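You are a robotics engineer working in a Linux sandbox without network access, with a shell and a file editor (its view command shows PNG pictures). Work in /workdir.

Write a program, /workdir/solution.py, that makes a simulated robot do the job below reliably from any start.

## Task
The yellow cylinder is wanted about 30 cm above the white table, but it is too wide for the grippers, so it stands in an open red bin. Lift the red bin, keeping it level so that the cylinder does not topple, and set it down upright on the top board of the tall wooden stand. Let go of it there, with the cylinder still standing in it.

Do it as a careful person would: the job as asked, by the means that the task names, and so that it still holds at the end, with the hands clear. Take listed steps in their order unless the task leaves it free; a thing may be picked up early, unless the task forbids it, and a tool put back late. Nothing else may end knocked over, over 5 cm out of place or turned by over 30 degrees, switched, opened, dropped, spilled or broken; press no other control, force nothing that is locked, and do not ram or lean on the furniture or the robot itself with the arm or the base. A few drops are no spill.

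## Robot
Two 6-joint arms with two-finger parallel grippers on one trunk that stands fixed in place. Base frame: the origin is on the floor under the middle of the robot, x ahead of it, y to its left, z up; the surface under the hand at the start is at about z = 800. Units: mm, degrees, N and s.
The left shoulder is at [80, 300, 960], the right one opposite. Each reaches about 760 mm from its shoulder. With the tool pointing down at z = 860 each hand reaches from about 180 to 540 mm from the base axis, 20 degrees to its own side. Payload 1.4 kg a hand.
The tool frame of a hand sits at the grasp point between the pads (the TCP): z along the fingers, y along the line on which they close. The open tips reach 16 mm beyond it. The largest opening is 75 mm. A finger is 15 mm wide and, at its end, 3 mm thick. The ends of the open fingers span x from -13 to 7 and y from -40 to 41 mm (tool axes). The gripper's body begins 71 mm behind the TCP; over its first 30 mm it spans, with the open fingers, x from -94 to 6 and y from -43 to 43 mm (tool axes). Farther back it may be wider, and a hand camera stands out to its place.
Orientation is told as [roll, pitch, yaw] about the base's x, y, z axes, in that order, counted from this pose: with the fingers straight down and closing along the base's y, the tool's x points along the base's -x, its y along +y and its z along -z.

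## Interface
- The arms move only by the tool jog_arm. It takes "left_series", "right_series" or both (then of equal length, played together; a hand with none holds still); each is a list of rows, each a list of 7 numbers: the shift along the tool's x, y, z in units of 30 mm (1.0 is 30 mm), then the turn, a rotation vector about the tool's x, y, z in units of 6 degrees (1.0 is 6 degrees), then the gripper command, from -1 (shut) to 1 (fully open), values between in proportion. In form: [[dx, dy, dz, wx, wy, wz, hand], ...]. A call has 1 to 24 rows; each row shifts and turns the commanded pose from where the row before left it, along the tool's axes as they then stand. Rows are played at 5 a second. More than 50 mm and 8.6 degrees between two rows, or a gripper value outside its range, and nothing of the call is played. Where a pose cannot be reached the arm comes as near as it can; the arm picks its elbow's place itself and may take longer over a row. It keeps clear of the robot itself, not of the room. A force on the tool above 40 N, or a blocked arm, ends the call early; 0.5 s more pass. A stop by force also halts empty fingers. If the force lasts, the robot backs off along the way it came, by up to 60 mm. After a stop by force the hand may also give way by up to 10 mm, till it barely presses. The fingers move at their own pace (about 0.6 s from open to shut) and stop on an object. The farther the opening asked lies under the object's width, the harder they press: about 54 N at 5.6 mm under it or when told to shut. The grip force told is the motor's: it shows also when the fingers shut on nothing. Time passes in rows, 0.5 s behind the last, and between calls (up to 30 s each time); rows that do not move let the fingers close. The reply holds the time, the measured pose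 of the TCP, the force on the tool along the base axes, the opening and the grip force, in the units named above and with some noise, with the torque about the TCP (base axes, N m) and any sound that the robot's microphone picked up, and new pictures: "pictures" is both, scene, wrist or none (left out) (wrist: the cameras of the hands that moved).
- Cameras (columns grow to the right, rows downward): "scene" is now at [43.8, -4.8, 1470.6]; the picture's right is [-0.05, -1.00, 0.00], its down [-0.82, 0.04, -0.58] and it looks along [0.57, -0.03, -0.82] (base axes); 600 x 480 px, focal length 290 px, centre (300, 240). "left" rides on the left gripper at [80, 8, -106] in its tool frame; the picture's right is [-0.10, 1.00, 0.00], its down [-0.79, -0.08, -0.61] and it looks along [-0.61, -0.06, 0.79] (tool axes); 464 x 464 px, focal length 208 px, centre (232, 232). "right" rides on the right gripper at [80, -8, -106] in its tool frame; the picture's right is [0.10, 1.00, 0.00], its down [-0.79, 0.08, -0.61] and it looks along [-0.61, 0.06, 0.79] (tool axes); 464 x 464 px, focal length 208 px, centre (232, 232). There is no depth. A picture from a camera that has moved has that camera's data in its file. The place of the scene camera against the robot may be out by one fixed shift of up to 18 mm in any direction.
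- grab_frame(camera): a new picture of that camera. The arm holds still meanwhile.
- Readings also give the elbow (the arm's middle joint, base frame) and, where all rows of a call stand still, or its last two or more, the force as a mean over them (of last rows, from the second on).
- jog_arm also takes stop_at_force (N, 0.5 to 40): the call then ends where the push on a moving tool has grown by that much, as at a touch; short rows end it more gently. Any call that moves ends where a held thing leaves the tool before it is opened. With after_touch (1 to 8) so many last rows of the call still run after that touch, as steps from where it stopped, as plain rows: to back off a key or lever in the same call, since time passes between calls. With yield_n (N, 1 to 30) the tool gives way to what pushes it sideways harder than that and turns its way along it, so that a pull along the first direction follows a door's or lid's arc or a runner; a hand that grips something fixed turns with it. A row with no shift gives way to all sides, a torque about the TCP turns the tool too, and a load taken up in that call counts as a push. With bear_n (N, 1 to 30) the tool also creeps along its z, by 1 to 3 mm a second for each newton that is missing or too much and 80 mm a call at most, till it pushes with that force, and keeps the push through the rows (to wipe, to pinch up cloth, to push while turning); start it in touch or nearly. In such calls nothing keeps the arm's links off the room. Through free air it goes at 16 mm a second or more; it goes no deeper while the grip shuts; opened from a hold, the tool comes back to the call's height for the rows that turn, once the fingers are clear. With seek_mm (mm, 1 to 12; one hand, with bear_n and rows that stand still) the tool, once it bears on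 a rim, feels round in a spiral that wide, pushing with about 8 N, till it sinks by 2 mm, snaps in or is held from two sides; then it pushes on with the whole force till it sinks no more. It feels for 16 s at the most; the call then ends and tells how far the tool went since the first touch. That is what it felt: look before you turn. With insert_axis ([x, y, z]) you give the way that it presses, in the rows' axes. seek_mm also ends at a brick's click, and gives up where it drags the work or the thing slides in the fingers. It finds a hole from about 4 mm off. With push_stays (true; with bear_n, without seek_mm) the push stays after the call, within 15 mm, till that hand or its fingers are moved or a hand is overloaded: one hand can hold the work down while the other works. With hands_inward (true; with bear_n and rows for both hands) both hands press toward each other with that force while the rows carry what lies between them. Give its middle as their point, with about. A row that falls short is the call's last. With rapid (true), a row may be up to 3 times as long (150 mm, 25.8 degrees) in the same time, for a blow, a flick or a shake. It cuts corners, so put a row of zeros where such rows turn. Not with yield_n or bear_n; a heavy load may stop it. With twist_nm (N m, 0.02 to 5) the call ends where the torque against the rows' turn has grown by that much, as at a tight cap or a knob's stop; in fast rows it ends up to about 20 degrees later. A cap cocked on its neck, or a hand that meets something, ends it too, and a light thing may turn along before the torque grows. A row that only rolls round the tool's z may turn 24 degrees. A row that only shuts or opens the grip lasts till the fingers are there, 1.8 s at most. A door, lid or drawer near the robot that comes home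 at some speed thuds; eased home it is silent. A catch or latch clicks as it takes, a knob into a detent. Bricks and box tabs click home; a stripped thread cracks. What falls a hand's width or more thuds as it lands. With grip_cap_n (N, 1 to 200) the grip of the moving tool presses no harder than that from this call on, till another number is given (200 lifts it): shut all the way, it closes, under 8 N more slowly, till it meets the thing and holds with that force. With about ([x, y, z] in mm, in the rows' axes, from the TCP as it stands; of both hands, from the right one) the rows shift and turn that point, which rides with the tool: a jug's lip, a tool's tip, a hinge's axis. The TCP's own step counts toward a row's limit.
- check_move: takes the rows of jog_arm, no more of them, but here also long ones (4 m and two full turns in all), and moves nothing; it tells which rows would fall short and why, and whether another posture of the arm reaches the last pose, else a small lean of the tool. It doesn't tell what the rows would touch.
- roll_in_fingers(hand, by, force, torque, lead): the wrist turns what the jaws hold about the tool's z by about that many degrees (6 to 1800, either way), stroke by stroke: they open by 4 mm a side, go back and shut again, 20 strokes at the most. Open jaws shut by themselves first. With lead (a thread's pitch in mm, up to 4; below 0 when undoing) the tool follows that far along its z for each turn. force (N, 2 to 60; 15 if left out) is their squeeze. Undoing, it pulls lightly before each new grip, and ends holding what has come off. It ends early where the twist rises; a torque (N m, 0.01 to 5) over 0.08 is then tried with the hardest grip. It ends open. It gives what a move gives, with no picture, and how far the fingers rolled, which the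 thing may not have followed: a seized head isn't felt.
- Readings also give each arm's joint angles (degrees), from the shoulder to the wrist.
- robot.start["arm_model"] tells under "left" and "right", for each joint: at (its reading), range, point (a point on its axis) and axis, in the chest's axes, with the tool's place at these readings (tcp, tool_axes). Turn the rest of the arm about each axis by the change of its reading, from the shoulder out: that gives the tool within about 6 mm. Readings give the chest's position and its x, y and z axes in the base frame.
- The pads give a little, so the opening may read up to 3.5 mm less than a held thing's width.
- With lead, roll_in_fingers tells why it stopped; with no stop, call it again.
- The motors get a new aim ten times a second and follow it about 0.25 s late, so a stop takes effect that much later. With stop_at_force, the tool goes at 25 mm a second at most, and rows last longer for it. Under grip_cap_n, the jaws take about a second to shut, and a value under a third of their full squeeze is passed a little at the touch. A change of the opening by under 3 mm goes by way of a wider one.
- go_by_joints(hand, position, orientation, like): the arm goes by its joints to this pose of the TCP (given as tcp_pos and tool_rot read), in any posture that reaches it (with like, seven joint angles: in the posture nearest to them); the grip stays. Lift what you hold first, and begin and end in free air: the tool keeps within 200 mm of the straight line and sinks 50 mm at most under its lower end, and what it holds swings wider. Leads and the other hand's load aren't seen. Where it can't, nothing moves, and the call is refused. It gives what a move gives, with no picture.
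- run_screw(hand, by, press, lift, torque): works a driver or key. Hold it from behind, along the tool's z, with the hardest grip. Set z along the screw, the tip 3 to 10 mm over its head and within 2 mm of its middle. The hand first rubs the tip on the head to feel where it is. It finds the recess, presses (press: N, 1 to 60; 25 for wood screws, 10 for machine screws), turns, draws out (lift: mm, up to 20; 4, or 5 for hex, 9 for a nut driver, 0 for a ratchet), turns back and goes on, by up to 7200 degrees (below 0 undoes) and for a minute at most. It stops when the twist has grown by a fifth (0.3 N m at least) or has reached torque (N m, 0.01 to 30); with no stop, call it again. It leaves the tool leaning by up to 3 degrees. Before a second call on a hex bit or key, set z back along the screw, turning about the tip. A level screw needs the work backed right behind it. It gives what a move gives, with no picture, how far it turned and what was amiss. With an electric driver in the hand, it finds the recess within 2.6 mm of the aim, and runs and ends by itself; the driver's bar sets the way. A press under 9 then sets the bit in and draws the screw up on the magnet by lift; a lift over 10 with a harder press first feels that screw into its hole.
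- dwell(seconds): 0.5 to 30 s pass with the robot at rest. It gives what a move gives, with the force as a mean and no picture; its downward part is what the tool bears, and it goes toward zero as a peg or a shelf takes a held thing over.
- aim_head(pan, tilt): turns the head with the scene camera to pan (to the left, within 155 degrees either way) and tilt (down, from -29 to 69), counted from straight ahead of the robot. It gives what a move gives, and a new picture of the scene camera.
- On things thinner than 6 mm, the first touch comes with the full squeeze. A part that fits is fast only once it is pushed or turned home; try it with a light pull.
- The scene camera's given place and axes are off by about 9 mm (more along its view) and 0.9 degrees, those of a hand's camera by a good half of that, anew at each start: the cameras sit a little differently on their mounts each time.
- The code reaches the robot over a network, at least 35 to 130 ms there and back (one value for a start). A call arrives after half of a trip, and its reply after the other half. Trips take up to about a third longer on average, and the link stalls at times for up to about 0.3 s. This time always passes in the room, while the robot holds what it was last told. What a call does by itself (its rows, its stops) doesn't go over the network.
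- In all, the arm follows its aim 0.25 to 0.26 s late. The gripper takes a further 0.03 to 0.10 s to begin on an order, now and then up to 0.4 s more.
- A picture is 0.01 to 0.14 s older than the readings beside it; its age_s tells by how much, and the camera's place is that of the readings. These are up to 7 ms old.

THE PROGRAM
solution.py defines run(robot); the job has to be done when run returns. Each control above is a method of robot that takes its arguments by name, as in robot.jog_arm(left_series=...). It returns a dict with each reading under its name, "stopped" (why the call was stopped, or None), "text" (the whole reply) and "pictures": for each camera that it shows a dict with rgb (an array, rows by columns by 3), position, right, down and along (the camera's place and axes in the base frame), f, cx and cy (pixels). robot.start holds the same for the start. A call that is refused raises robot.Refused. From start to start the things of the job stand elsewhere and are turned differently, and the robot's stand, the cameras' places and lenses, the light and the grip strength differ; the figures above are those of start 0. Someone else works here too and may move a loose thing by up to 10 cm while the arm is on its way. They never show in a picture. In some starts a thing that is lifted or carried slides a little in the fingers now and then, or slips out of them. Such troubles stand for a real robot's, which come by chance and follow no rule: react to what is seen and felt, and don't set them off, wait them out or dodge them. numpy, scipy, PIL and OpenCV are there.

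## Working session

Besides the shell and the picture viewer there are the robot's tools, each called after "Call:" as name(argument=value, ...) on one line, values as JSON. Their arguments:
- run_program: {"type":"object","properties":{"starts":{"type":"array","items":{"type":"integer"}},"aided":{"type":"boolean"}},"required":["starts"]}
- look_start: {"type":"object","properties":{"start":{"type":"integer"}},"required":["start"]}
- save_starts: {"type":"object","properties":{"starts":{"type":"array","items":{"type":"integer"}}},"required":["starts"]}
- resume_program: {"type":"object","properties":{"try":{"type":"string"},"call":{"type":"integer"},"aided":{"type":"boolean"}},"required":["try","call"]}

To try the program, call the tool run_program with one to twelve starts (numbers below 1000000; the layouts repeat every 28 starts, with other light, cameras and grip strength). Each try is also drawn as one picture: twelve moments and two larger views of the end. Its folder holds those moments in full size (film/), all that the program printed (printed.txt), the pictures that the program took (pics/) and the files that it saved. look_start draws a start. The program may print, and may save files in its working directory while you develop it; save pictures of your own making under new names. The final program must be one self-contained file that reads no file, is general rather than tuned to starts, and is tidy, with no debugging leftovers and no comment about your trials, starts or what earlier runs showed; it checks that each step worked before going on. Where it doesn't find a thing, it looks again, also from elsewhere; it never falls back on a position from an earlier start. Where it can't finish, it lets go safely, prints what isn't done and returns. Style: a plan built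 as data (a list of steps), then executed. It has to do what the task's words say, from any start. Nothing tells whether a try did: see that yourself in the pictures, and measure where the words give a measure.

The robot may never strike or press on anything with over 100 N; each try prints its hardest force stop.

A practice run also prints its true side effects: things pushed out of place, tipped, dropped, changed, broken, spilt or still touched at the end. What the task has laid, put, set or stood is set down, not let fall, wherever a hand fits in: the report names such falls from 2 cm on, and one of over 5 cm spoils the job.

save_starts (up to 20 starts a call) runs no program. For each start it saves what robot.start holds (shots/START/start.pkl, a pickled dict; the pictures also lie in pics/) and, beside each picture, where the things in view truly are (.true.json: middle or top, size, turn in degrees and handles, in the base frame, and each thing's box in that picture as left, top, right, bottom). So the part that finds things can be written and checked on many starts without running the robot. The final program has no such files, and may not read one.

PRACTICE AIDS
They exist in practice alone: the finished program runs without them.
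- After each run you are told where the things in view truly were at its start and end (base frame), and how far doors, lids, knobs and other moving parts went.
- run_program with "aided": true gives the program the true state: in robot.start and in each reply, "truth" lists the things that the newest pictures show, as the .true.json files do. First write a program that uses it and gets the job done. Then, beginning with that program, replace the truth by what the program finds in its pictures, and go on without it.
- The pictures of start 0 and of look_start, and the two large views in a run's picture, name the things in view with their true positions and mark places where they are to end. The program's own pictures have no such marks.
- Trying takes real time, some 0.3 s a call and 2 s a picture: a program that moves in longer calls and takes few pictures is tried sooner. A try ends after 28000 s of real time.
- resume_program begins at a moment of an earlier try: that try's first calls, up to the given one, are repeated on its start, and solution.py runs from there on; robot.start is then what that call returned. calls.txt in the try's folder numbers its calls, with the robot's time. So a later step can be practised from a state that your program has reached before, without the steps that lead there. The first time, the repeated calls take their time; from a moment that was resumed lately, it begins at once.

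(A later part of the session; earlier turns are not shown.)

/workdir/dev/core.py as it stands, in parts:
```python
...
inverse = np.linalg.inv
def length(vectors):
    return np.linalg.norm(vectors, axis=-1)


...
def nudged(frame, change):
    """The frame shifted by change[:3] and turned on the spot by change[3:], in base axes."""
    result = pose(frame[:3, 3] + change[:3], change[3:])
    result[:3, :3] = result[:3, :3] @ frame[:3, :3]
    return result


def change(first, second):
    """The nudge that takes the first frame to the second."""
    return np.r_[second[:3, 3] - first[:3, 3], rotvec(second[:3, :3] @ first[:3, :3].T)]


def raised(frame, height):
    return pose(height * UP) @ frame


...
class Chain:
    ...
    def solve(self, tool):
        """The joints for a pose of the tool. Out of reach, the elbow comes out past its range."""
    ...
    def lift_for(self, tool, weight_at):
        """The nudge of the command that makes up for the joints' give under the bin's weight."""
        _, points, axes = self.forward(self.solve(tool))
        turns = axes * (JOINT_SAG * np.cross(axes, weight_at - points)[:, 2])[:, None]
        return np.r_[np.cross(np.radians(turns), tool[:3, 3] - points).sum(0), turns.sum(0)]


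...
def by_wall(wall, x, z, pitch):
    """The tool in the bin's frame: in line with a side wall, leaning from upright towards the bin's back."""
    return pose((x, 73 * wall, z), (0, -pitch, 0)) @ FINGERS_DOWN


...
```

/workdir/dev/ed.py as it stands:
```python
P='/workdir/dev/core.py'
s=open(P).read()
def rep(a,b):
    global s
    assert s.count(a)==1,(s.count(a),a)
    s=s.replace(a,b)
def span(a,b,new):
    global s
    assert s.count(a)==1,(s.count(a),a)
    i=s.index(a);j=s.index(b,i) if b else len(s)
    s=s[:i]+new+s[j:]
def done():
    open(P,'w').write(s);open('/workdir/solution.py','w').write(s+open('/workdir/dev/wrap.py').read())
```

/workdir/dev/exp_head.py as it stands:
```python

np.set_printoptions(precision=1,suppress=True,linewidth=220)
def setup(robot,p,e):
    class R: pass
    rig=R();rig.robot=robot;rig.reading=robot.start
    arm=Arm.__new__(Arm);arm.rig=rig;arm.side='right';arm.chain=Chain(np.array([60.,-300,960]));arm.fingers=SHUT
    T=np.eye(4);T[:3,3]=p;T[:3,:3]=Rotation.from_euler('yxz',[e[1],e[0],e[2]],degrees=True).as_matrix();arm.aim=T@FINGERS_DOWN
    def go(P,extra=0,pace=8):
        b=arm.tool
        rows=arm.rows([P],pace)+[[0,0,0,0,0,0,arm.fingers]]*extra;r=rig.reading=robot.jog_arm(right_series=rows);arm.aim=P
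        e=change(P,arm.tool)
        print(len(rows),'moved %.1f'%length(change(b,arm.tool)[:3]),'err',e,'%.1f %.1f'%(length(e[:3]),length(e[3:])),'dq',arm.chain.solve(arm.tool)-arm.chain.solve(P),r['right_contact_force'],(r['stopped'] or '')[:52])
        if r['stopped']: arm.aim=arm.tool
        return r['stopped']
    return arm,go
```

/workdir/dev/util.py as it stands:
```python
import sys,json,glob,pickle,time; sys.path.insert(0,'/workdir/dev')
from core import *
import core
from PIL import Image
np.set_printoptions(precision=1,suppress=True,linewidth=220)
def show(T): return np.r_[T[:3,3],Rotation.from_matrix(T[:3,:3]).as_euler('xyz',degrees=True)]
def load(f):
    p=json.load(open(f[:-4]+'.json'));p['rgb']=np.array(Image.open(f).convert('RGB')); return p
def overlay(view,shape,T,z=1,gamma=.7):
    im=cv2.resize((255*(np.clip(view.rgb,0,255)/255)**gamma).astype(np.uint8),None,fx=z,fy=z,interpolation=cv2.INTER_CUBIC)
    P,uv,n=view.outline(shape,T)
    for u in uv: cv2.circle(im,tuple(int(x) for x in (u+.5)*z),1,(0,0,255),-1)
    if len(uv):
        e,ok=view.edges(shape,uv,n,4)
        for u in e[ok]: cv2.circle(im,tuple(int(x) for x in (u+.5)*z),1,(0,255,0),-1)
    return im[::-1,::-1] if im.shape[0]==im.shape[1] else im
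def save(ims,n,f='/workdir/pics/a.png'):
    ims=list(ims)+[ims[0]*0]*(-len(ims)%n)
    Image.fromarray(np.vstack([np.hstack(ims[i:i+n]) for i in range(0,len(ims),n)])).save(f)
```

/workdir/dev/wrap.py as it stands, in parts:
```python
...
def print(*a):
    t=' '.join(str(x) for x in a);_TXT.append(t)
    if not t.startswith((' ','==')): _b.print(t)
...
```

Call:
resume_program(try="008_start11", call=23, aided=true)

```text
start 11: the program ran to its end; ended at 51 s after 15 calls; force stops 0; side effects: parts bin red is still touched; picture: runs/010_start11/film.png
truly, at the start (base frame, mm): parts bin middle [550.0, 216.0, 862.0], turned -90.0 degrees; top of the tall wooden stand top [620.0, -84.0, 1100.0], turned -90.0 degrees; yellow cylinder middle [550.0, 216.0, 900.0], turned -90.0 degrees; green octagonal prism middle [600.0, 486.0, 870.0], turned -90.0 degrees; tall wooden stand middle [620.0, -84.0, 950.0], turned -90.0 degrees
truly, at the end (base frame, mm): parts bin middle [566.0, 221.0, 867.0], turned -90.0 degrees; top of the tall wooden stand top [620.0, -84.0, 1100.0], turned -90.0 degrees; yellow cylinder middle [566.0, 218.0, 904.0], turned -90.0 degrees; tall wooden stand middle [620.0, -84.0, 950.0], turned -90.0 degrees; green octagonal prism middle [600.0, 486.0, 870.0], turned -90.0 degrees
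{'stopped': None, 'text': 'every row is in reach', 'every row is in reach': '', 'pictures': {}}
5 moved 1.6 err [-0.5  2.7 10.8  0.3 -0.3  0.5] 11.1 0.6 dq [ 0.1 -0.9 -0.6  0.7  0.3 -0.4] [-0.4, 1.5, 3.5] 
3 moved 0.3 err [-0.7  2.9 15.6  0.4 -0.4  0.5] 15.9 0.8 dq [ 0.2 -1.4 -0.6  1.1  0.2 -0.4] [-2.2, 0.2, 4.7] 
3 moved 0.4 err [-0.4  3.1 20.5  0.6 -0.7  0.5] 20.7 1.0 dq [ 0.2 -1.9 -0.7  1.2  0.2 -0.7] [-0.8, -0.1, 5.7] 
3 moved 1.1 err [ 0.3  3.7 24.9  0.7 -1.   0.6] 25.2 1.3 dq [ 0.2 -2.2 -0.8  1.   0.2 -1.1] [-2.4, -1.9, 7.1] 
3 moved 0.9 err [ 0.8  3.7 29.2  0.8 -1.4  0.4] 29.4 1.6 dq [ 0.2 -2.5 -0.9  0.8 -0.1 -1.4] [-1.6, -1.6, 6.8] 
3 moved 0.9 err [ 1.4  3.8 33.5  0.9 -1.8  0.2] 33.7 2.0 dq [ 0.2 -2.8 -1.   0.5 -0.3 -1.8] [-2.2, -2.0, 8.8] 
3 moved 0.9 err [ 2.1  4.  38.   1.1 -2.2  0.1] 38.3 2.5 dq [ 0.2 -3.1 -1.   0.1 -0.6 -2.3] [-2.3, -3.1, 9.3] 
3 moved 1.0 err [ 2.9  4.2 42.5  1.5 -2.8 -0.3] 42.8 3.2 dq [ 0.2 -3.3 -1.1 -0.4 -1.  -2.5] [-2.7, -1.7, 10.0] 
3 moved 0.9 err [ 3.7  4.1 47.2  1.9 -3.2 -0.6] 47.5 3.8 dq [ 0.2 -3.6 -1.1 -0.8 -1.3 -2.7] [-2.4, -1.7, 10.2] 
3 moved 0.8 err [ 4.5  4.1 52.   2.2 -3.6 -0.8] 52.4 4.3 dq [ 0.2 -4.  -1.2 -1.1 -1.6 -2.9] [-4.7, -5.3, 9.8] 
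3 moved 1.4 err [ 5.6  4.8 56.4  2.9 -4.2 -1.3] 56.9 5.3 dq [ 0.3 -4.  -1.5 -1.6 -2.1 -2.9] [-5.8, -6.2, 10.7] 
3 moved 1.2 err [ 6.6  5.2 60.9  3.4 -4.7 -1.5] 61.5 6.0 dq [ 0.2 -4.3 -1.5 -2.2 -2.3 -3.2] [-3.8, -4.9, 11.7] 
3 moved 1.8 err [ 8.2  6.  65.5  4.  -5.1 -1.7] 66.3 6.7 dq [ 0.2 -4.4 -1.8 -2.6 -2.4 -3.2] [-2.8, -3.7, 11.8] 
3 moved 1.2 err [ 9.2  6.5 70.2  4.7 -5.7 -1.9] 71.1 7.6 dq [ 0.1 -4.7 -1.7 -3.3 -2.6 -3.3] [-3.3, -5.5, 12.4]
```

```bash
cd /workdir; cat dev/core.py dev/exp_head.py > solution.py; cat >> solution.py <<'E'
def run(robot):
    arm,go=setup(robot,[485.2,148.8,933.7],[8,-79,-1.2])
    A=arm.aim
    hold=by_wall(-1,-64,100,77);b=A@inverse(hold)
    L=arm.chain.lift_for(A,b[:3,3])
    print('short calls')
    for s in list(np.arange(.5,1.01,.1)):
        if go(nudged(A,s*L),pace=8 if s==.5 else 50): return
    for h in range(5,36,5):
        if go(raised(nudged(A,L),h),pace=50): return
    print('still')
    for n in (1,2,4,8):
        if go(arm.aim,extra=n): return
    print('slow')
    for n in (8,4,2,1):
        if go(raised(arm.aim,12),pace=n): return
E
```

```text
(no output)
```

Call:
resume_program(try="008_start11", call=23, aided=true)

```text
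start 11: the program ran to its end; ended at 43 s after 6 calls; force stops 0; side effects: parts bin red is still touched; picture: runs/011_start11/film.png
truly, at the start (base frame, mm): parts bin middle [550.0, 216.0, 862.0], turned -90.0 degrees; top of the tall wooden stand top [620.0, -84.0, 1100.0], turned -90.0 degrees; yellow cylinder middle [550.0, 216.0, 900.0], turned -90.0 degrees; green octagonal prism middle [600.0, 486.0, 870.0], turned -90.0 degrees; tall wooden stand middle [620.0, -84.0, 950.0], turned -90.0 degrees
truly, at the end (base frame, mm): parts bin middle [552.0, 218.0, 864.0], turned -88.0 degrees; top of the tall wooden stand top [620.0, -84.0, 1100.0], turned -90.0 degrees; yellow cylinder middle [551.0, 218.0, 902.0], turned -88.0 degrees; tall wooden stand middle [620.0, -84.0, 950.0], turned -90.0 degrees; green octagonal prism middle [600.0, 486.0, 870.0], turned -90.0 degrees
short calls
7 moved 2.1 err [ -5.1  -5.6 -37.3  -5.4   3.3   0.7] 38.1 6.3 dq [ 0.   2.1  1.1  2.8  0.6 -0.4] [-0.5, -0.1, -5.1] 
3 moved 1.4 err [ -6.8  -5.9 -43.2  -6.8   3.8   1.2] 44.1 7.8 dq [ 0.1  2.3  1.5  3.1  0.9 -1. ] [-0.1, -0.6, -2.5] 
3 moved 1.3 err [ -6.9  -8.2 -49.3  -7.9   4.4   1.2] 50.4 9.1 dq [ 0.   2.4  1.9  3.7  1.  -1.2] [-1.3, -2.2, -2.9] 
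3 moved 2.3 err [ -8.2  -8.8 -53.4  -9.5   5.1   1.4] 54.7 10.8 dq [ 0.1  2.5  1.7  5.1  1.1 -1.6] [-1.2, -2.8, -4.5] 
3 moved 1.3 err [ -8.8 -10.2 -58.5 -10.7   5.7   1.6] 60.0 12.2 dq [ 0.   2.5  2.1  5.7  1.4 -2.1] [-0.3, -2.3, -4.0] 
3 moved 3.9 err [-11.2 -10.8 -68.2 -12.5   6.9   2.2] 70.0 14.5 dq [ 0.1  2.8  2.5  7.2  1.9 -2.2] [0.7, 0.8, -0.4] stopped in row 3 (right hand): the arm was blocked;
```

```bash
cd /workdir; python - <<'E'
import glob,pickle,sys
sys.path.insert(0,'dev')
from util import *
E=[]
for f in sorted(glob.glob('runs/00[78]*/log.pkl')):
    L=pickle.load(open(f,'rb'))
    E+=[(length(x[:3]),length(x[3:])) for x in [change(l['aim'],l['tool']) for l in L if l['load']]]
E=np.array(E);print(E[np.argsort(-E[:,1])[:8]].T,E[np.argsort(-E[:,0])[:8]].T,sep='\n')
E
cat dev/core.py dev/exp_head.py > solution.py; cat >> solution.py <<'E'
def run(robot):
    arm,go=setup(robot,[485.2,148.8,933.7],[8,-79,-1.2])
    A=arm.aim
    hold=by_wall(-1,-64,100,77);b=A@inverse(hold)
    L=arm.chain.lift_for(A,b[:3,3])
    L[:3]*=.45
    for s in list(np.arange(.5,2.01,.1)):
        if go(nudged(A,-s*L),pace=8 if s==.5 else 50): break
E
```

```text
[[64.8 64.9 68.1 65.9 64.7 67.5 65.2 64.7]
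 [13.1 13.  12.8 12.8 12.8 12.7 12.7 12.6]]
[[68.1 67.5 66.1 66.1 65.9 65.8 65.4 65.3]
 [12.8 12.7 12.6 12.6 12.8 12.4 12.3 12.3]]
```

Call:
resume_program(try="008_start11", call=23, aided=true)

```text
start 11: the program ran to its end; ended at 54 s after 16 calls; force stops 0; side effects: parts bin red is still touched; picture: runs/012_start11/film.png
truly, at the start (base frame, mm): parts bin middle [550.0, 216.0, 862.0], turned -90.0 degrees; top of the tall wooden stand top [620.0, -84.0, 1100.0], turned -90.0 degrees; yellow cylinder middle [550.0, 216.0, 900.0], turned -90.0 degrees; green octagonal prism middle [600.0, 486.0, 870.0], turned -90.0 degrees; tall wooden stand middle [620.0, -84.0, 950.0], turned -90.0 degrees
truly, at the end (base frame, mm): parts bin middle [556.0, 223.0, 876.0], turned -88.0 degrees; top of the tall wooden stand top [620.0, -84.0, 1100.0], turned -90.0 degrees; yellow cylinder middle [557.0, 227.0, 913.0], turned -88.0 degrees; tall wooden stand middle [620.0, -84.0, 950.0], turned -90.0 degrees; green octagonal prism middle [600.0, 486.0, 870.0], turned -90.0 degrees
7 moved 3.4 err [ 2.1  6.8  9.5  4.8 -1.9 -0.7] 11.9 5.2 dq [ 0.2 -0.1  0.1 -3.3 -0.4  2.1] [-0.7, -0.2, -0.9] 
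3 moved 1.1 err [ 2.8  8.  13.4  5.6 -2.3 -0.7] 15.8 6.1 dq [ 0.2 -0.4  0.3 -4.  -0.4  2.2] [-1.0, -1.8, -0.4] 
3 moved 1.3 err [ 3.7  8.8 17.4  6.3 -2.7 -0.7] 19.8 6.9 dq [ 0.1 -0.7  0.3 -4.6 -0.3  2.2] [-1.6, -2.3, -1.1] 
3 moved 2.5 err [ 5.   9.9 22.5  6.7 -2.9 -0.8] 25.1 7.4 dq [ 0.1 -1.  -0.2 -4.1 -0.3  2.3] [-4.4, -6.7, 1.1] 
3 moved 0.8 err [ 5.5 11.1 25.8  7.7 -3.5 -0.8] 28.7 8.5 dq [ 0.1 -1.3  0.2 -5.2 -0.3  2.4] [-1.8, -2.8, 1.2] 
3 moved 2.0 err [ 5.8 13.  30.3  8.4 -3.9 -0.8] 33.4 9.3 dq [ 0.2 -1.6  0.1 -5.8 -0.4  2.4] [0.7, 1.5, 1.8] 
3 moved 1.4 err [ 7.4 13.8 33.9  9.2 -4.2 -1.2] 37.4 10.1 dq [ 0.1 -1.7 -0.4 -5.4 -0.5  3. ] [-3.3, -6.3, 1.8] 
3 moved 1.2 err [ 8.2 15.3 37.5 10.1 -4.7 -1.2] 41.3 11.2 dq [ 0.1 -2.  -0.1 -6.4 -0.5  3. ] [-2.5, -2.3, 2.4] 
3 moved 1.0 err [ 8.8 16.5 41.3 10.9 -5.1 -1.3] 45.3 12.1 dq [ 0.1 -2.3 -0.  -7.  -0.5  3.2] [-2.3, -3.5, 1.6] 
3 moved 2.0 err [10.  18.3 45.5 11.6 -5.5 -1.4] 50.1 12.9 dq [ 0.1 -2.4 -0.6 -6.9 -0.5  3.4] [-2.7, -4.6, 2.1] 
3 moved 1.0 err [10.6 19.9 48.8 12.4 -6.  -1.6] 53.8 13.8 dq [ 0.1 -2.6 -0.5 -7.6 -0.8  3.5] [-3.5, -5.3, 2.3] 
3 moved 2.0 err [12.  22.2 52.1 13.  -6.4 -1.8] 57.9 14.6 dq [ 0.1 -2.5 -1.3 -7.5 -0.9  3.8] [-4.8, -8.5, 3.7] 
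3 moved 1.5 err [13.2 23.4 56.2 13.9 -7.  -1.8] 62.3 15.6 dq [ 0.1 -2.9 -1.  -8.6 -0.9  3.7] [-2.8, -4.3, 3.8] 
3 moved 1.4 err [14.4 24.7 60.1 14.6 -7.4 -2. ] 66.5 16.5 dq [ 0.1 -3.1 -1.2 -8.7 -1.   4. ] [-1.9, -1.1, 4.5] 
3 moved 1.0 err [15.2 26.2 62.8 15.3 -7.8 -2.2] 69.7 17.3 dq [ 0.1 -3.2 -1.4 -9.1 -1.2  4.2] [-4.2, -4.9, 5.1] 
3 moved 1.5 err [15.  28.2 65.6 16.1 -8.6 -2.4] 72.9 18.4 dq [  0.3  -3.5  -0.8 -10.5  -1.6   4.1] [-4.1, -5.0, 4.3]
```

```bash
cd /workdir; cat dev/core.py dev/exp_head.py > solution.py; cat >> solution.py <<'E'
def run(robot):
    arm,go=setup(robot,[485.2,148.8,933.7],[8,-79,-1.2])
    A=arm.aim
    hold=by_wall(-1,-64,100,77);b=A@inverse(hold)
    L=arm.chain.lift_for(A,b[:3,3])
    def go2(P,back,pace):
        b=arm.tool
        rows=arm.rows([P],pace);arm.aim=P
        if back:
            P=nudged(P,-back*L);rows+=arm.rows([P],50);arm.aim=P
        r=arm.rig.reading=robot.jog_arm(right_series=rows)
        e=change(P,arm.tool)
        print(len(rows),back,'moved',change(b,arm.tool),'err',e,'%.1f %.1f'%(length(e[:3]),length(e[3:])),'dq',arm.chain.solve(arm.tool)-arm.chain.solve(P),r['right_contact_force'],(r['stopped'] or '')[:52])
        return r['stopped']
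    for h,back in ((40,.25),(80,.25),(120,.2),(160,.15),(200,.1),(240,.05),(280,0),(310,0)):
        if go2(raised(nudged(A,L),h),back,8): return
E
```

```text
(no output)
```

Call:
resume_program(try="008_start11", call=23, aided=true)

```text
start 11: the program ran to its end; ended at 52 s after 7 calls; force stops 0; side effects: parts bin red is still touched; picture: runs/013_start11/film.png
truly, at the start (base frame, mm): parts bin middle [550.0, 216.0, 862.0], turned -90.0 degrees; top of the tall wooden stand top [620.0, -84.0, 1100.0], turned -90.0 degrees; yellow cylinder middle [550.0, 216.0, 900.0], turned -90.0 degrees; green octagonal prism middle [600.0, 486.0, 870.0], turned -90.0 degrees; tall wooden stand middle [620.0, -84.0, 950.0], turned -90.0 degrees
truly, at the end (base frame, mm): parts bin middle [546.0, 214.0, 984.0], turned -86.0 degrees; top of the tall wooden stand top [620.0, -84.0, 1100.0], turned -90.0 degrees; yellow cylinder middle [550.0, 222.0, 1020.0], turned -86.0 degrees; tall wooden stand middle [620.0, -84.0, 950.0], turned -90.0 degrees; green octagonal prism middle [600.0, 486.0, 870.0], turned -90.0 degrees
19 0.25 moved [ 2.8  3.7 36.9 -0.8  0.2  0.3] err [ -6.   -5.1 -57.9  -9.8   5.3   1.5] 58.5 11.3 dq [ 0.1  3.3  1.1  5.3  1.2 -1.8] [3.6, 6.5, -5.1] 
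12 0.25 moved [ 1.3  0.7 37.9 -0.6  0.4 -0. ] err [ -4.7  -4.4 -60.  -10.4   5.8   1.5] 60.4 12.0 dq [-0.   3.2  1.2  6.   1.3 -1.7] [4.6, 7.6, -3.8] 
12 0.2 moved [ 2.5  2.4 48.6  0.9 -0.4 -0.2] err [ -2.8  -2.7 -54.6 -10.1   5.7   1.4] 54.7 11.6 dq [-0.1  2.8  0.6  6.9  1.3 -1.5] [4.3, 7.2, -1.9] 
12 0.15 moved [ 2.   2.2 43.6  0.4 -0.4  0. ] err [ -1.3  -1.2 -54.1 -10.3   5.6   1.5] 54.1 11.8 dq [-0.1  2.4  1.3  6.5  1.4 -1.8] [0.8, 0.2, -4.2] 
12 0.1 moved [ 1.1  1.8 36.4  1.2 -0.7  0. ] err [ -0.8  -0.2 -60.9  -9.7   5.2   1.6] 60.9 11.1 dq [-0.2 -0.3  8.1  1.6  1.6 -1.9] [-1.3, -3.9, -3.9] 
11 0.05 moved [-0.7 -0.8  6.4  0.6 -0.4 -0.1] err [ -2.   -1.7 -97.6  -9.7   5.2   1.6] 97.6 11.1 dq [-0.1 -0.6 14.9 -4.9  1.5 -1.9] [2.1, 1.9, -2.7] 
8 0 moved [ -3.7  -2.3 -51.2  -9.6   5.8   1.6] err [  -6.2   -4.7 -191.9  -19.9   11.2    3.4] 192.1 23.1 dq [-0.1 -0.8 27.9 -7.1  3.1 -3.4] [-3.4, -5.2, -5.5] stopped in row 3 (right hand): the arm was blocked;
```

```bash
cd /workdir; cd dev; python -c "
from ed import *
done()"; cd ..; ls runs; grep -v "fit scene wood\|stops so far': [0-9]}" runs/008_start12/log.txt | sed 's/TEXT.*right_tcp_pos/TEXT right_tcp_pos/' | cut -c1-260 | sed -n 1,125p
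```

```text
003_start0
004_start0
005_start4
006_start0
006_start4
007_start1
007_start2
007_start3
007_start4
007_start5
007_start8
008_start10
008_start11
008_start12
008_start13
008_start14
008_start15
008_start16
008_start17
008_start18
008_start6
008_start7
008_start9
009_start11
010_start11
011_start11
012_start11
013_start11
== find the bin and the stand t 0.0 cpu 0.3
     fit scene red [466.5 -60.5 815.   -0.1   0.   -0.5] 0.88
     fit scene red [466.8 -58.2 814.8  -0.    0.   -0.6] 0.91
== choose a hand and a grip t 2.7 cpu 3.4
GRIP right [ 73. -65.] 0.0 0.5
== park the free hand t 2.7 cpu 3.5
   mv #2 t 9.4 left aim [ 146.4  449.6 1016.     0.   -15.    60. ] err [ 2.1  0.  -3.2 -0.8  0.  -0.3] F [1.9, -0.6, -1.5] gap 75.2 0.0 q [ 60. -25. 115.  75.   0.   0.]
== bring the hand before the bin t 9.4 cpu 4.8
   mv #3 t 15.8 right aim [307.6  16.5 965.   -0.  -65.   -0.6] err [-0.3  0.1  3.7  0.9 -0.  -0.1] F [0.6, -4.5, -0.4] gap 43.1 0.1 q [ 70.   8. 115.  21. -59.  50.]
     fit scene red [467.2 -58.  814.6   0.1  -0.   -0.7] 0.87
== put the fingers astride the wall t 15.8 cpu 7.5
     fit wrist red [463.1 -66.1 790.8  -5.3   3.2   3.7] 0.87
   hold True [-160.2   75.8  177.1    6.4  -67.8   -4.1]
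   mv #6 t 19.5 right aim [307.3  12.4 953.2  -6.2 -61.8   3.8] err [ 0.7  0.2  4.3  0.6 -0.3 -0.1] F [-0.8, 1.1, 1.1] gap 43.1 0.0 q [ 69.   9. 116.  21. -55.  43.]
     fit wrist red [466.  -66.8 790.3  -5.4   3.1   3.4] 0.83
   hold True [-162.3   72.4  166.2   -0.2  -65.3    0.3]
   mv #8 t 21.4 right aim [341.8  12.4 927.2  -6.  -61.5   3.5] err [-0.  -0.1  5.4  0.6 -0.4  0.2] F [-1.8, -2.7, 0.8] gap 43.1 0.0 q [ 64.  14. 117.   9. -52.  37.]
     fit wrist red [468.6 -66.8 791.2  -5.7   2.9   2.8] 0.89
   hold True [-130.3   70.8  142.6    0.2  -65.     0.9]
   mv #10 t 23.9 right aim [405.5  12.5 880.7  -6.3 -61.6   2.7] err [-2.   0.4  6.1  0.6 -0.6  0. ] F [-3.7, -3.0, 2.0] gap 43.1 0.1 q [ 55.  25. 115.  -6. -47.  28.]
     fit wrist red [472.6 -72.5 796.9  -6.6   2.1  -2. ] 0.83
   hold True [-75.6  72.   96.1   0.7 -64.9   4.6]
   mv #12 t 25.4 right aim [417.4  13.5 883.9  -7.2 -62.3  -1.9] err [-1.6  2.9  4.   0.8 -0.   0.7] F [-3.6, -3.4, 0.8] gap 43.1 0.6 q [ 55.  28. 109.  -0. -51.  31.]
     fit wrist red [479.9 -73.7 796.6  -6.7   2.5  -4.8] 0.85
   hold True [-75.7  73.1  97.4   0.2 -65.2   3.6]
   mv #14 t 26.9 right aim [429.1  12.5 886.   -7.6 -62.6  -5.5] err [-1.6  2.7  4.6  0.8 -0.4  0.6] F [-5.8, -7.0, 2.1] gap 43.1 0.3 q [ 54.  31. 104.   4. -53.  34.]
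     fit wrist red [487.2 -75.5 796.   -6.8   2.8  -6.8] 0.88
   hold True [-75.   71.3 100.2  -0.1 -65.9   1.8]
   mv #16 t 28.1 right aim [440.2  12.7 885.   -7.6 -61.9  -7.3] err [-1.4  3.5  5.9  0.7 -0.6  0.7] F [-1.5, 1.3, 0.7] gap 43.1 0.0 q [ 53.  33. 100.   8. -53.  36.]
     fit wrist red [494.7 -77.9 796.1  -7.    2.9  -9.1] 0.85
   hold True [-75.3  71.8 100.7   0.  -65.5   2.4]
Could not put the fingers astride the wall: the hand does not come into line with the bin's wall.
== let go and draw back t 28.1 cpu 8.3
   mv #18 t 30.6 right aim [440.2  12.7 885.   -7.6 -61.9  -7.3] err [-1.4  3.5  5.8  0.7 -0.6  0.7] F [-2.4, -1.9, 1.2] gap 43.1 0.0 q [ 53.  33. 100.   8. -53.  36.]
   mv #19 t 33.8 right aim [362.3  36.7 953.4  -7.8 -61.7  -9.7] err [ 1.3 -1.3 -9.2 -0.9  0.7  0.4] F [0.1, -0.5, -2.5] gap 43.1 0.0 q [ 64.  28.  89.  42. -60.  57.]
== take the hand away t 33.8 cpu 8.4
     fit scene red [501.5 -61.  812.3   0.1   0.   -8.6] 0.59
   mv #21 t 41.7 right aim [ 216.5 -373.  1016.     0.   -15.   -25. ] err [ 0.5  0.7 -0.4 -0.   0.1 -0.2] F [0.7, 1.7, 0.1] gap 43.1 0.2 q [-25. -25. 115.  75.   0.   0.]
== find the bin and the stand t 41.7 cpu 10.8
     fit scene red [497.4 -60.4 815.7   0.1   0.   -8.9] 0.89
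     fit scene red [497.5 -60.2 815.6   0.1  -0.   -8.9] 0.88
== choose a hand and a grip t 44.2 cpu 13.7
GRIP right [-73. -65.] -5.0 0.6
== park the free hand t 44.2 cpu 13.8
== bring the hand before the bin t 44.2 cpu 13.8
   mv #24 t 51.1 right aim [ 328.1 -107.5  965.     0.   -65.    -8.9] err [ 0.9  0.3  2.1  0.9  0.1 -0.1] F [-1.1, 0.5, 2.4] gap 43.1 0.0 q [ 57. -11. 135.  15. -56.  43.]
     fit scene red [502.  -60.2 811.5  -0.   -0.   -9.1] 0.54
== put the fingers astride the wall t 51.1 cpu 16.3
     fit wrist red [481.5 -67.4 776.3  -5.9   2.9  -5.3] 0.89
   hold True [-157.4  -73.1  176.4    6.9  -67.3   -3.4]
   mv #27 t 54.6 right aim [ 324.9 -108.4  953.8   -6.8  -62.3   -5.3] err [ 0.3 -1.8 -0.1  0.3 -0.2 -0.5] F [0.3, -2.1, 1.6] gap 43.1 0.1 q [ 57.  -9. 135.  16. -54.  38.]
     fit wrist red [481.2 -64.3 776.   -5.6   3.3  -4.8] 0.83
   hold True [-161.1  -75.8  162.2   -0.8  -65.7   -1.1]
   mv #29 t 56.5 right aim [ 358.3 -110.4  931.6   -5.9  -61.5   -4.2] err [ 1.5  1.2  3.3  0.5 -0.5 -0.6] F [-1.6, 1.0, 1.3] gap 43.1 0.0 q [ 50.  -4. 137.   3. -48.  30.]
     fit wrist red [484.4 -64.7 779.   -5.4   3.   -4.8] 0.94
   hold True [-128.   -69.4  143.5    0.   -64.9   -0. ]
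   mv #31 t 58.9 right aim [ 418.8 -123.3  885.    -5.9  -61.6   -4.2] err [-0.9  0.7  1.7  0.4 -0.3 -0.5] F [-3.7, -1.1, 2.0] gap 43.1 0.1 q [ 40.  10. 137. -18. -41.  21.]
     fit wrist red [489.3 -61.4 780.8  -4.8   3.1  -4.1] 0.78
   hold True [-72.1 -74.9  96.1  -0.7 -65.   -0.6]
   mv #33 t 60.2 right aim [ 427.3 -121.7  888.2   -5.3  -61.5   -3.6] err [-3.1 -0.8 -0.8 -0.1  0.1 -0.2] F [-3.7, -1.2, 1.0] gap 43.1 0.5 q [ 39.  10. 136. -18. -39.  20.]
     fit wrist red [494.6 -60.4 781.3  -4.7   3.1  -3.3] 0.79
   hold True [-72.  -74.5  96.6  -0.7 -64.5  -0.5]
   mv #35 t 61.5 right aim [ 435.6 -120.4  891.1   -4.5  -62.    -3.1] err [-3.4 -1.  -1.5 -0.4  0.3 -0.4] F [-4.9, -1.7, 0.9] gap 43.1 0.0 q [ 38.  11. 135. -19. -37.  19.]
     fit wrist red [500.1 -60.3 781.3  -4.8   3.   -2.6] 0.83
   hold True [-70.4 -72.9  99.   -0.1 -64.6  -0.8]
   mv #37 t 62.9 right aim [ 442.  -120.7  891.7   -4.4  -62.3   -2.3] err [-3.6 -1.  -0.6 -0.2  0.2 -0.2] F [-4.0, -2.0, 1.7] gap 43.1 0.0 q [ 37.  11. 134. -21. -36.  17.]
     fit wrist red [504.7 -60.4 781.9  -4.7   2.9  -1.8] 0.85
   hold True [-69.4 -72.2 100.2   0.2 -64.9  -0.6]
== grip the wall t 62.9 cpu 17.1
   mv #39 t 65.7 right aim [ 442.  -120.7  891.7   -4.4  -62.3   -2.3] err [-2.2 -0.9 -0.7  0.4  0.2 -0.2] F [-2.7, -1.3, 0.9] gap 3.0 57.0 q [ 37.  11. 134. -21. -36.  17.]
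     fit wrist red [505.7 -62.2 781.6  -4.9   3.1  -1.7] 0.90
   hold True [-69.5 -70.5 100.2   0.9 -65.1  -0.7]
     fit scene red [513.4 -61.6 819.   -1.2   0.5  -5.5] 0.72
   LOAD bin [513.4 -61.6 819.   -1.2   0.5  -5.5] misread [ 7.7  0.5 37.4  3.5 -2.8 -3.7] TRUE [('parts', [498.0, -50.0, 863.0], -5.0, 0, [800.0, 925.0]), ('yello', [498.0, -49.0, 900.0], -5.0, 0, [804.0, 996.0])]
== lift the bin and level it t 65.7 cpu 17.7
   mv #42 t 70.0 right aim [ 462.2 -109.2  966.9    5.   -70.8   -3.6] err [ -4.9  -2.8 -11.9  -1.9   2.    0.8] F [0.3, 0.1, -2.3] gap 0.3 43.0 q [ 36.   4. 131. -21. -36.  20.]
Could not lift the bin and level it: the bin is not in the fingers.
== let go and draw back t 70.0 cpu 17.7
   mv #43 t 72.8 right aim [ 462.2 -109.2  966.9    5.   -70.8   -3.6] err [-1.3 -0.3 -5.5 -0.6  0.8  0.3] F [1.3, 0.5, -0.8] gap 43.0 0.1 q [ 36.   4. 131. -21. -36.  20.]
   mv #44 t 76.1 right aim [ 365.4 -110.6 1021.9    4.   -70.8   -3. ] err [ 2.6  0.3 -2.4  0.   0.1  0.1] F [1.7, 0.2, -1.1] gap 43.0 0.1 q [ 49. -18. 135.   2. -47.  26.]
== take the hand away t 76.1 cpu 17.8
     fit scene red [520.1 -46.4 811.7  -0.1  -0.1  -4. ] 0.76
   mv #46 t 82.8 right aim [ 216.5 -373.  1016.     0.   -15.   -25. ] err [-1.2  0.6 -2.8 -0.1  0.2 -0.6] F [1.0, 0.6, 0.4] gap 43.0 0.1 q [-25. -25. 115.  75.  -0.   0.]
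== find the bin and the stand t 82.8 cpu 20.6
     fit scene red [518.1 -47.  814.6  -0.   -0.   -4.1] 0.90
     fit scene red [518.  -46.8 814.8   0.    0.   -4. ] 0.90
== choose a hand and a grip t 85.2 cpu 23.2
GRIP right [ 73. -65.] 5.0 0.5
== park the free hand t 85.2 cpu 23.2
== bring the hand before the bin t 85.2 cpu 23.2
   mv #49 t 92.8 right aim [363.6  37.3 965.    0.  -65.   -4. ] err [ 1.2 -1.1  3.9  0.6  0.2 -0.2] F [-0.4, 1.2, 3.0] gap 43.0 0.0 q [ 64.  18. 104.  19. -57.  46.]
     fit scene red [520.1 -47.  813.6   0.1  -0.1  -3.9] 0.71
== put the fingers astride the wall t 92.8 cpu 26.0
     fit wrist red [513.  -53.8 790.6  -5.1   3.1   0.4] 0.84
   hold True [-157.3   74.8  177.5    5.9  -67.4   -4.4]
   mv #52 t 96.9 right aim [360.3  34.3 952.9  -5.7 -62.1   0.6] err [ 0.7  0.2  5.6  0.7 -0.5 -0.3] F [1.0, 4.1, 1.4] gap 43.0 0.0 q [ 63.  18. 105.  19. -54.  39.]
     fit wrist red [515.5 -52.2 791.1  -5.    2.9   0.7] 0.83
   hold True [-162.1   73.8  166.4   -0.   -65.5   -0.5]
   mv #54 t 98.8 right aim [394.6  31.5 926.9  -5.7 -61.6   1.1] err [ 0.4 -0.2  6.6  0.4 -0.8 -0.5] F [-1.2, 0.3, 2.4] gap 43.0 0.0 q [ 58.  22. 106.   9. -50.  33.]
     fit wrist red [518.6 -54.8 791.8  -5.6   2.8  -0.5] 0.91
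   hold True [-131.4   70.9  143.1    0.3  -65.2    1. ]
   mv #56 t 101.3 right aim [459.1  28.8 879.8  -6.  -61.5   0.1] err [-2.9  0.5  6.5  0.3 -0.5 -0. ] F [-4.8, -2.7, 2.7] gap 43.0 0.3 q [ 51.  34. 101.  -2. -46.  27.]
     fit wrist red [520.9 -61.6 797.2  -6.7   2.1  -5.1] 0.84
   hold True [-76.2  73.8  95.7   0.8 -64.6   5.2]
   mv #58 t 103.0 right aim [471.4  27.4 883.7  -7.  -62.5  -5. ] err [-2.6  3.2  5.   0.8 -0.3  0.6] F [-3.4, -3.8, 1.0] gap 43.0 0.0 q [ 51.  37.  94.   4. -50.  30.]
     fit wrist red [527.9 -64.  797.3  -6.9   2.4  -8.2] 0.84
   hold True [-76.1  73.6  97.9   0.5 -65.5   3.7]
   mv #60 t 104.5 right aim [483.4  25.1 885.3  -7.7 -62.4  -8.7] err [-2.5  3.7  5.2  1.  -0.1  1. ] F [-4.2, -3.8, 1.4] gap 43.0 0.2 q [ 50.  40.  88.  10. -52.  33.]
     fit wrist red [535.7 -66.  795.9  -6.9   2.9  -9.8] 0.86
   hold True [-75.4  72.2 100.2   0.  -65.6   2.1]
   mv #62 t 105.7 right aim [494.7  23.7 884.4  -7.8 -62.1 -10.8] err [-1.6  3.8  7.1  0.8 -0.5  1. ] F [-3.0, -3.3, 1.5] gap 43.0 0.1 q [ 49.  43.  83.  14. -53.  35.]
     fit wrist red [543.6 -70.2 796.   -7.1   3.  -12.2] 0.83
   hold True [-75.3  72.5 101.4  -0.  -65.8   2.3]
Could not put the fingers astride the wall: the hand does not come into line with the bin's wall.
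== let go and draw back t 105.7 cpu 26.7
   mv #64 t 108.2 right aim [494.7  23.7 884.4  -7.8 -62.1 -10.8] err [-1.4  3.8  7.2  0.8 -0.5  0.9] F [-4.5, -3.2, 1.1] gap 43.0 0.0 q [ 49.  43.  83.  14. -53.  35.]
   mv #65 t 111.4 right aim [418.2  51.7 952.   -7.9 -61.7 -13.1] err [ 0.6 -1.8 -8.3 -0.5  0.9 -0.1] F [1.1, -2.3, -2.3] gap 43.0 0.1 q [ 59.  38.  73.  45. -59.  53.]
== take the hand away t 111.4 cpu 26.7
     fit scene red [558.7 -53.1 807.5  -0.3  -0.1 -13. ] 0.46
   mv #67 t 119.6 right aim [ 216.5 -373.  1016.     0.   -15.   -25. ] err [ 1.6 -0.7 -0.7 -0.5 -0.1 -0.3] F [2.4, 0.8, 0.9] gap 43.0 0.1 q [-25. -25. 115.  75.   0.   0.]
== find the bin and the stand t 119.6 cpu 29.5
     fit scene red [550.4 -52.4 811.8  -0.2  -0.1 -12.4] 0.84
     fit scene red [550.4 -52.2 812.3  -0.2  -0.1 -12.5] 0.87
== choose a hand and a grip t 121.9 cpu 31.9
GRIP right [-73. -65.] -5.0 0.5
```

```bash
cd /workdir; ls runs/008_start12/pics | grep png | tr '\n' ' ' | cut -c1-900; echo; ls runs/007_start5/pics | grep png | tr '\n' ' '; cat dev/mont.py
```

```text
000_left.png 000_right.png 000_scene.png 001_scene.png 006_scene.png 007_right.png 009_right.png 012_right.png 014_right.png 016_right.png 019_right.png 021_right.png 025_scene.png 028_scene.png 029_scene.png 032_scene.png 033_right.png 035_right.png 038_right.png 040_right.png 042_right.png 045_right.png 047_right.png 049_right.png 050_scene.png 055_scene.png 058_scene.png 059_scene.png 062_scene.png 063_right.png 065_right.png 068_right.png 070_right.png 072_right.png 075_right.png 077_right.png 081_scene.png 084_scene.png 085_scene.png 087_scene.png 088_right.png 090_right.png 092_right.png 095_right.png 097_right.png 099_right.png 101_right.png 103_right.png 104_scene.png 106_right.png 107_scene.png 109_right.png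 110_scene.png 112_right.png 113_scene.png 115_right.png 116_scene.png 118_right.png 119_scene.png 121_right.png 122_scene.png 124_right.png 125_scene.png 129_scene.png 131_s

000_left.png 000_right.png 000_scene.png 001_scene.png 006_scene.png 007_right.png 009_right.png 012_right.png 014_right.png 016_right.png 018_right.png 021_right.png 023_right.png 025_right.png 028_right.png 029_scene.png 031_right.png 032_scene.png 035_right.png 036_scene.png 038_right.png 039_scene.png 041_right.png 042_scene.png 044_right.png 045_scene.png 047_right.png 048_scene.png 050_right.png 051_scene.png 056_scene.png 059_scene.png 060_scene.png 061_scene.png import sys,glob
from PIL import Image,ImageDraw
out=sys.argv[1]; fs=sys.argv[3:]; n=int(sys.argv[2])
w=max(Image.open(f).size[0] for f in fs);h=max(Image.open(f).size[1] for f in fs)
W=Image.new('RGB',(w*n,h*((len(fs)+n-1)//n)))
for j,f in enumerate(fs):
    im=Image.open(f).convert('RGB')
    if im.size==(464,464): im=im.rotate(180)
    ImageDraw.Draw(im).text((3,3),'/'.join(f.split('/')[-3::2]),fill=(0,255,255))
    W.paste(im,(j%n*w,j//n*h))
W.save(out)
```

```bash
cd /workdir; python dev/mont.py pics/a.png 3 runs/008_start12/pics/{012,021,049}_right.png runs/007_start5/pics/{012,025,028}_right.png; grep "hold True" runs/007_start5/log.txt | head -10
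```

```text
   hold True [-176.9   83.4  164.4    2.1  -63.5   -0.8]
   hold True [-163.    76.9  161.3   -0.2  -61.9    0.3]
   hold True [-128.8   71.   150.1    1.2  -62.6    1.4]
   hold True [-128.    71.1  136.4   -0.4  -61.3    0.8]
   hold True [-123.    74.1  140.6   -0.2  -62.1   -1. ]
   hold True [-68.4  73.5 107.4   1.8 -63.6   2.3]
   hold True [-65.2  73.1  95.9  -0.4 -61.8   1.3]
   hold True [-61.1  70.9  97.8  -1.  -61.7  -2.1]
   hold True [-62.1  72.7  95.8  -0.6 -61.7  -1. ]
   hold True [-63.5  76.3  96.5  -0.1 -61.6   1.9]
```

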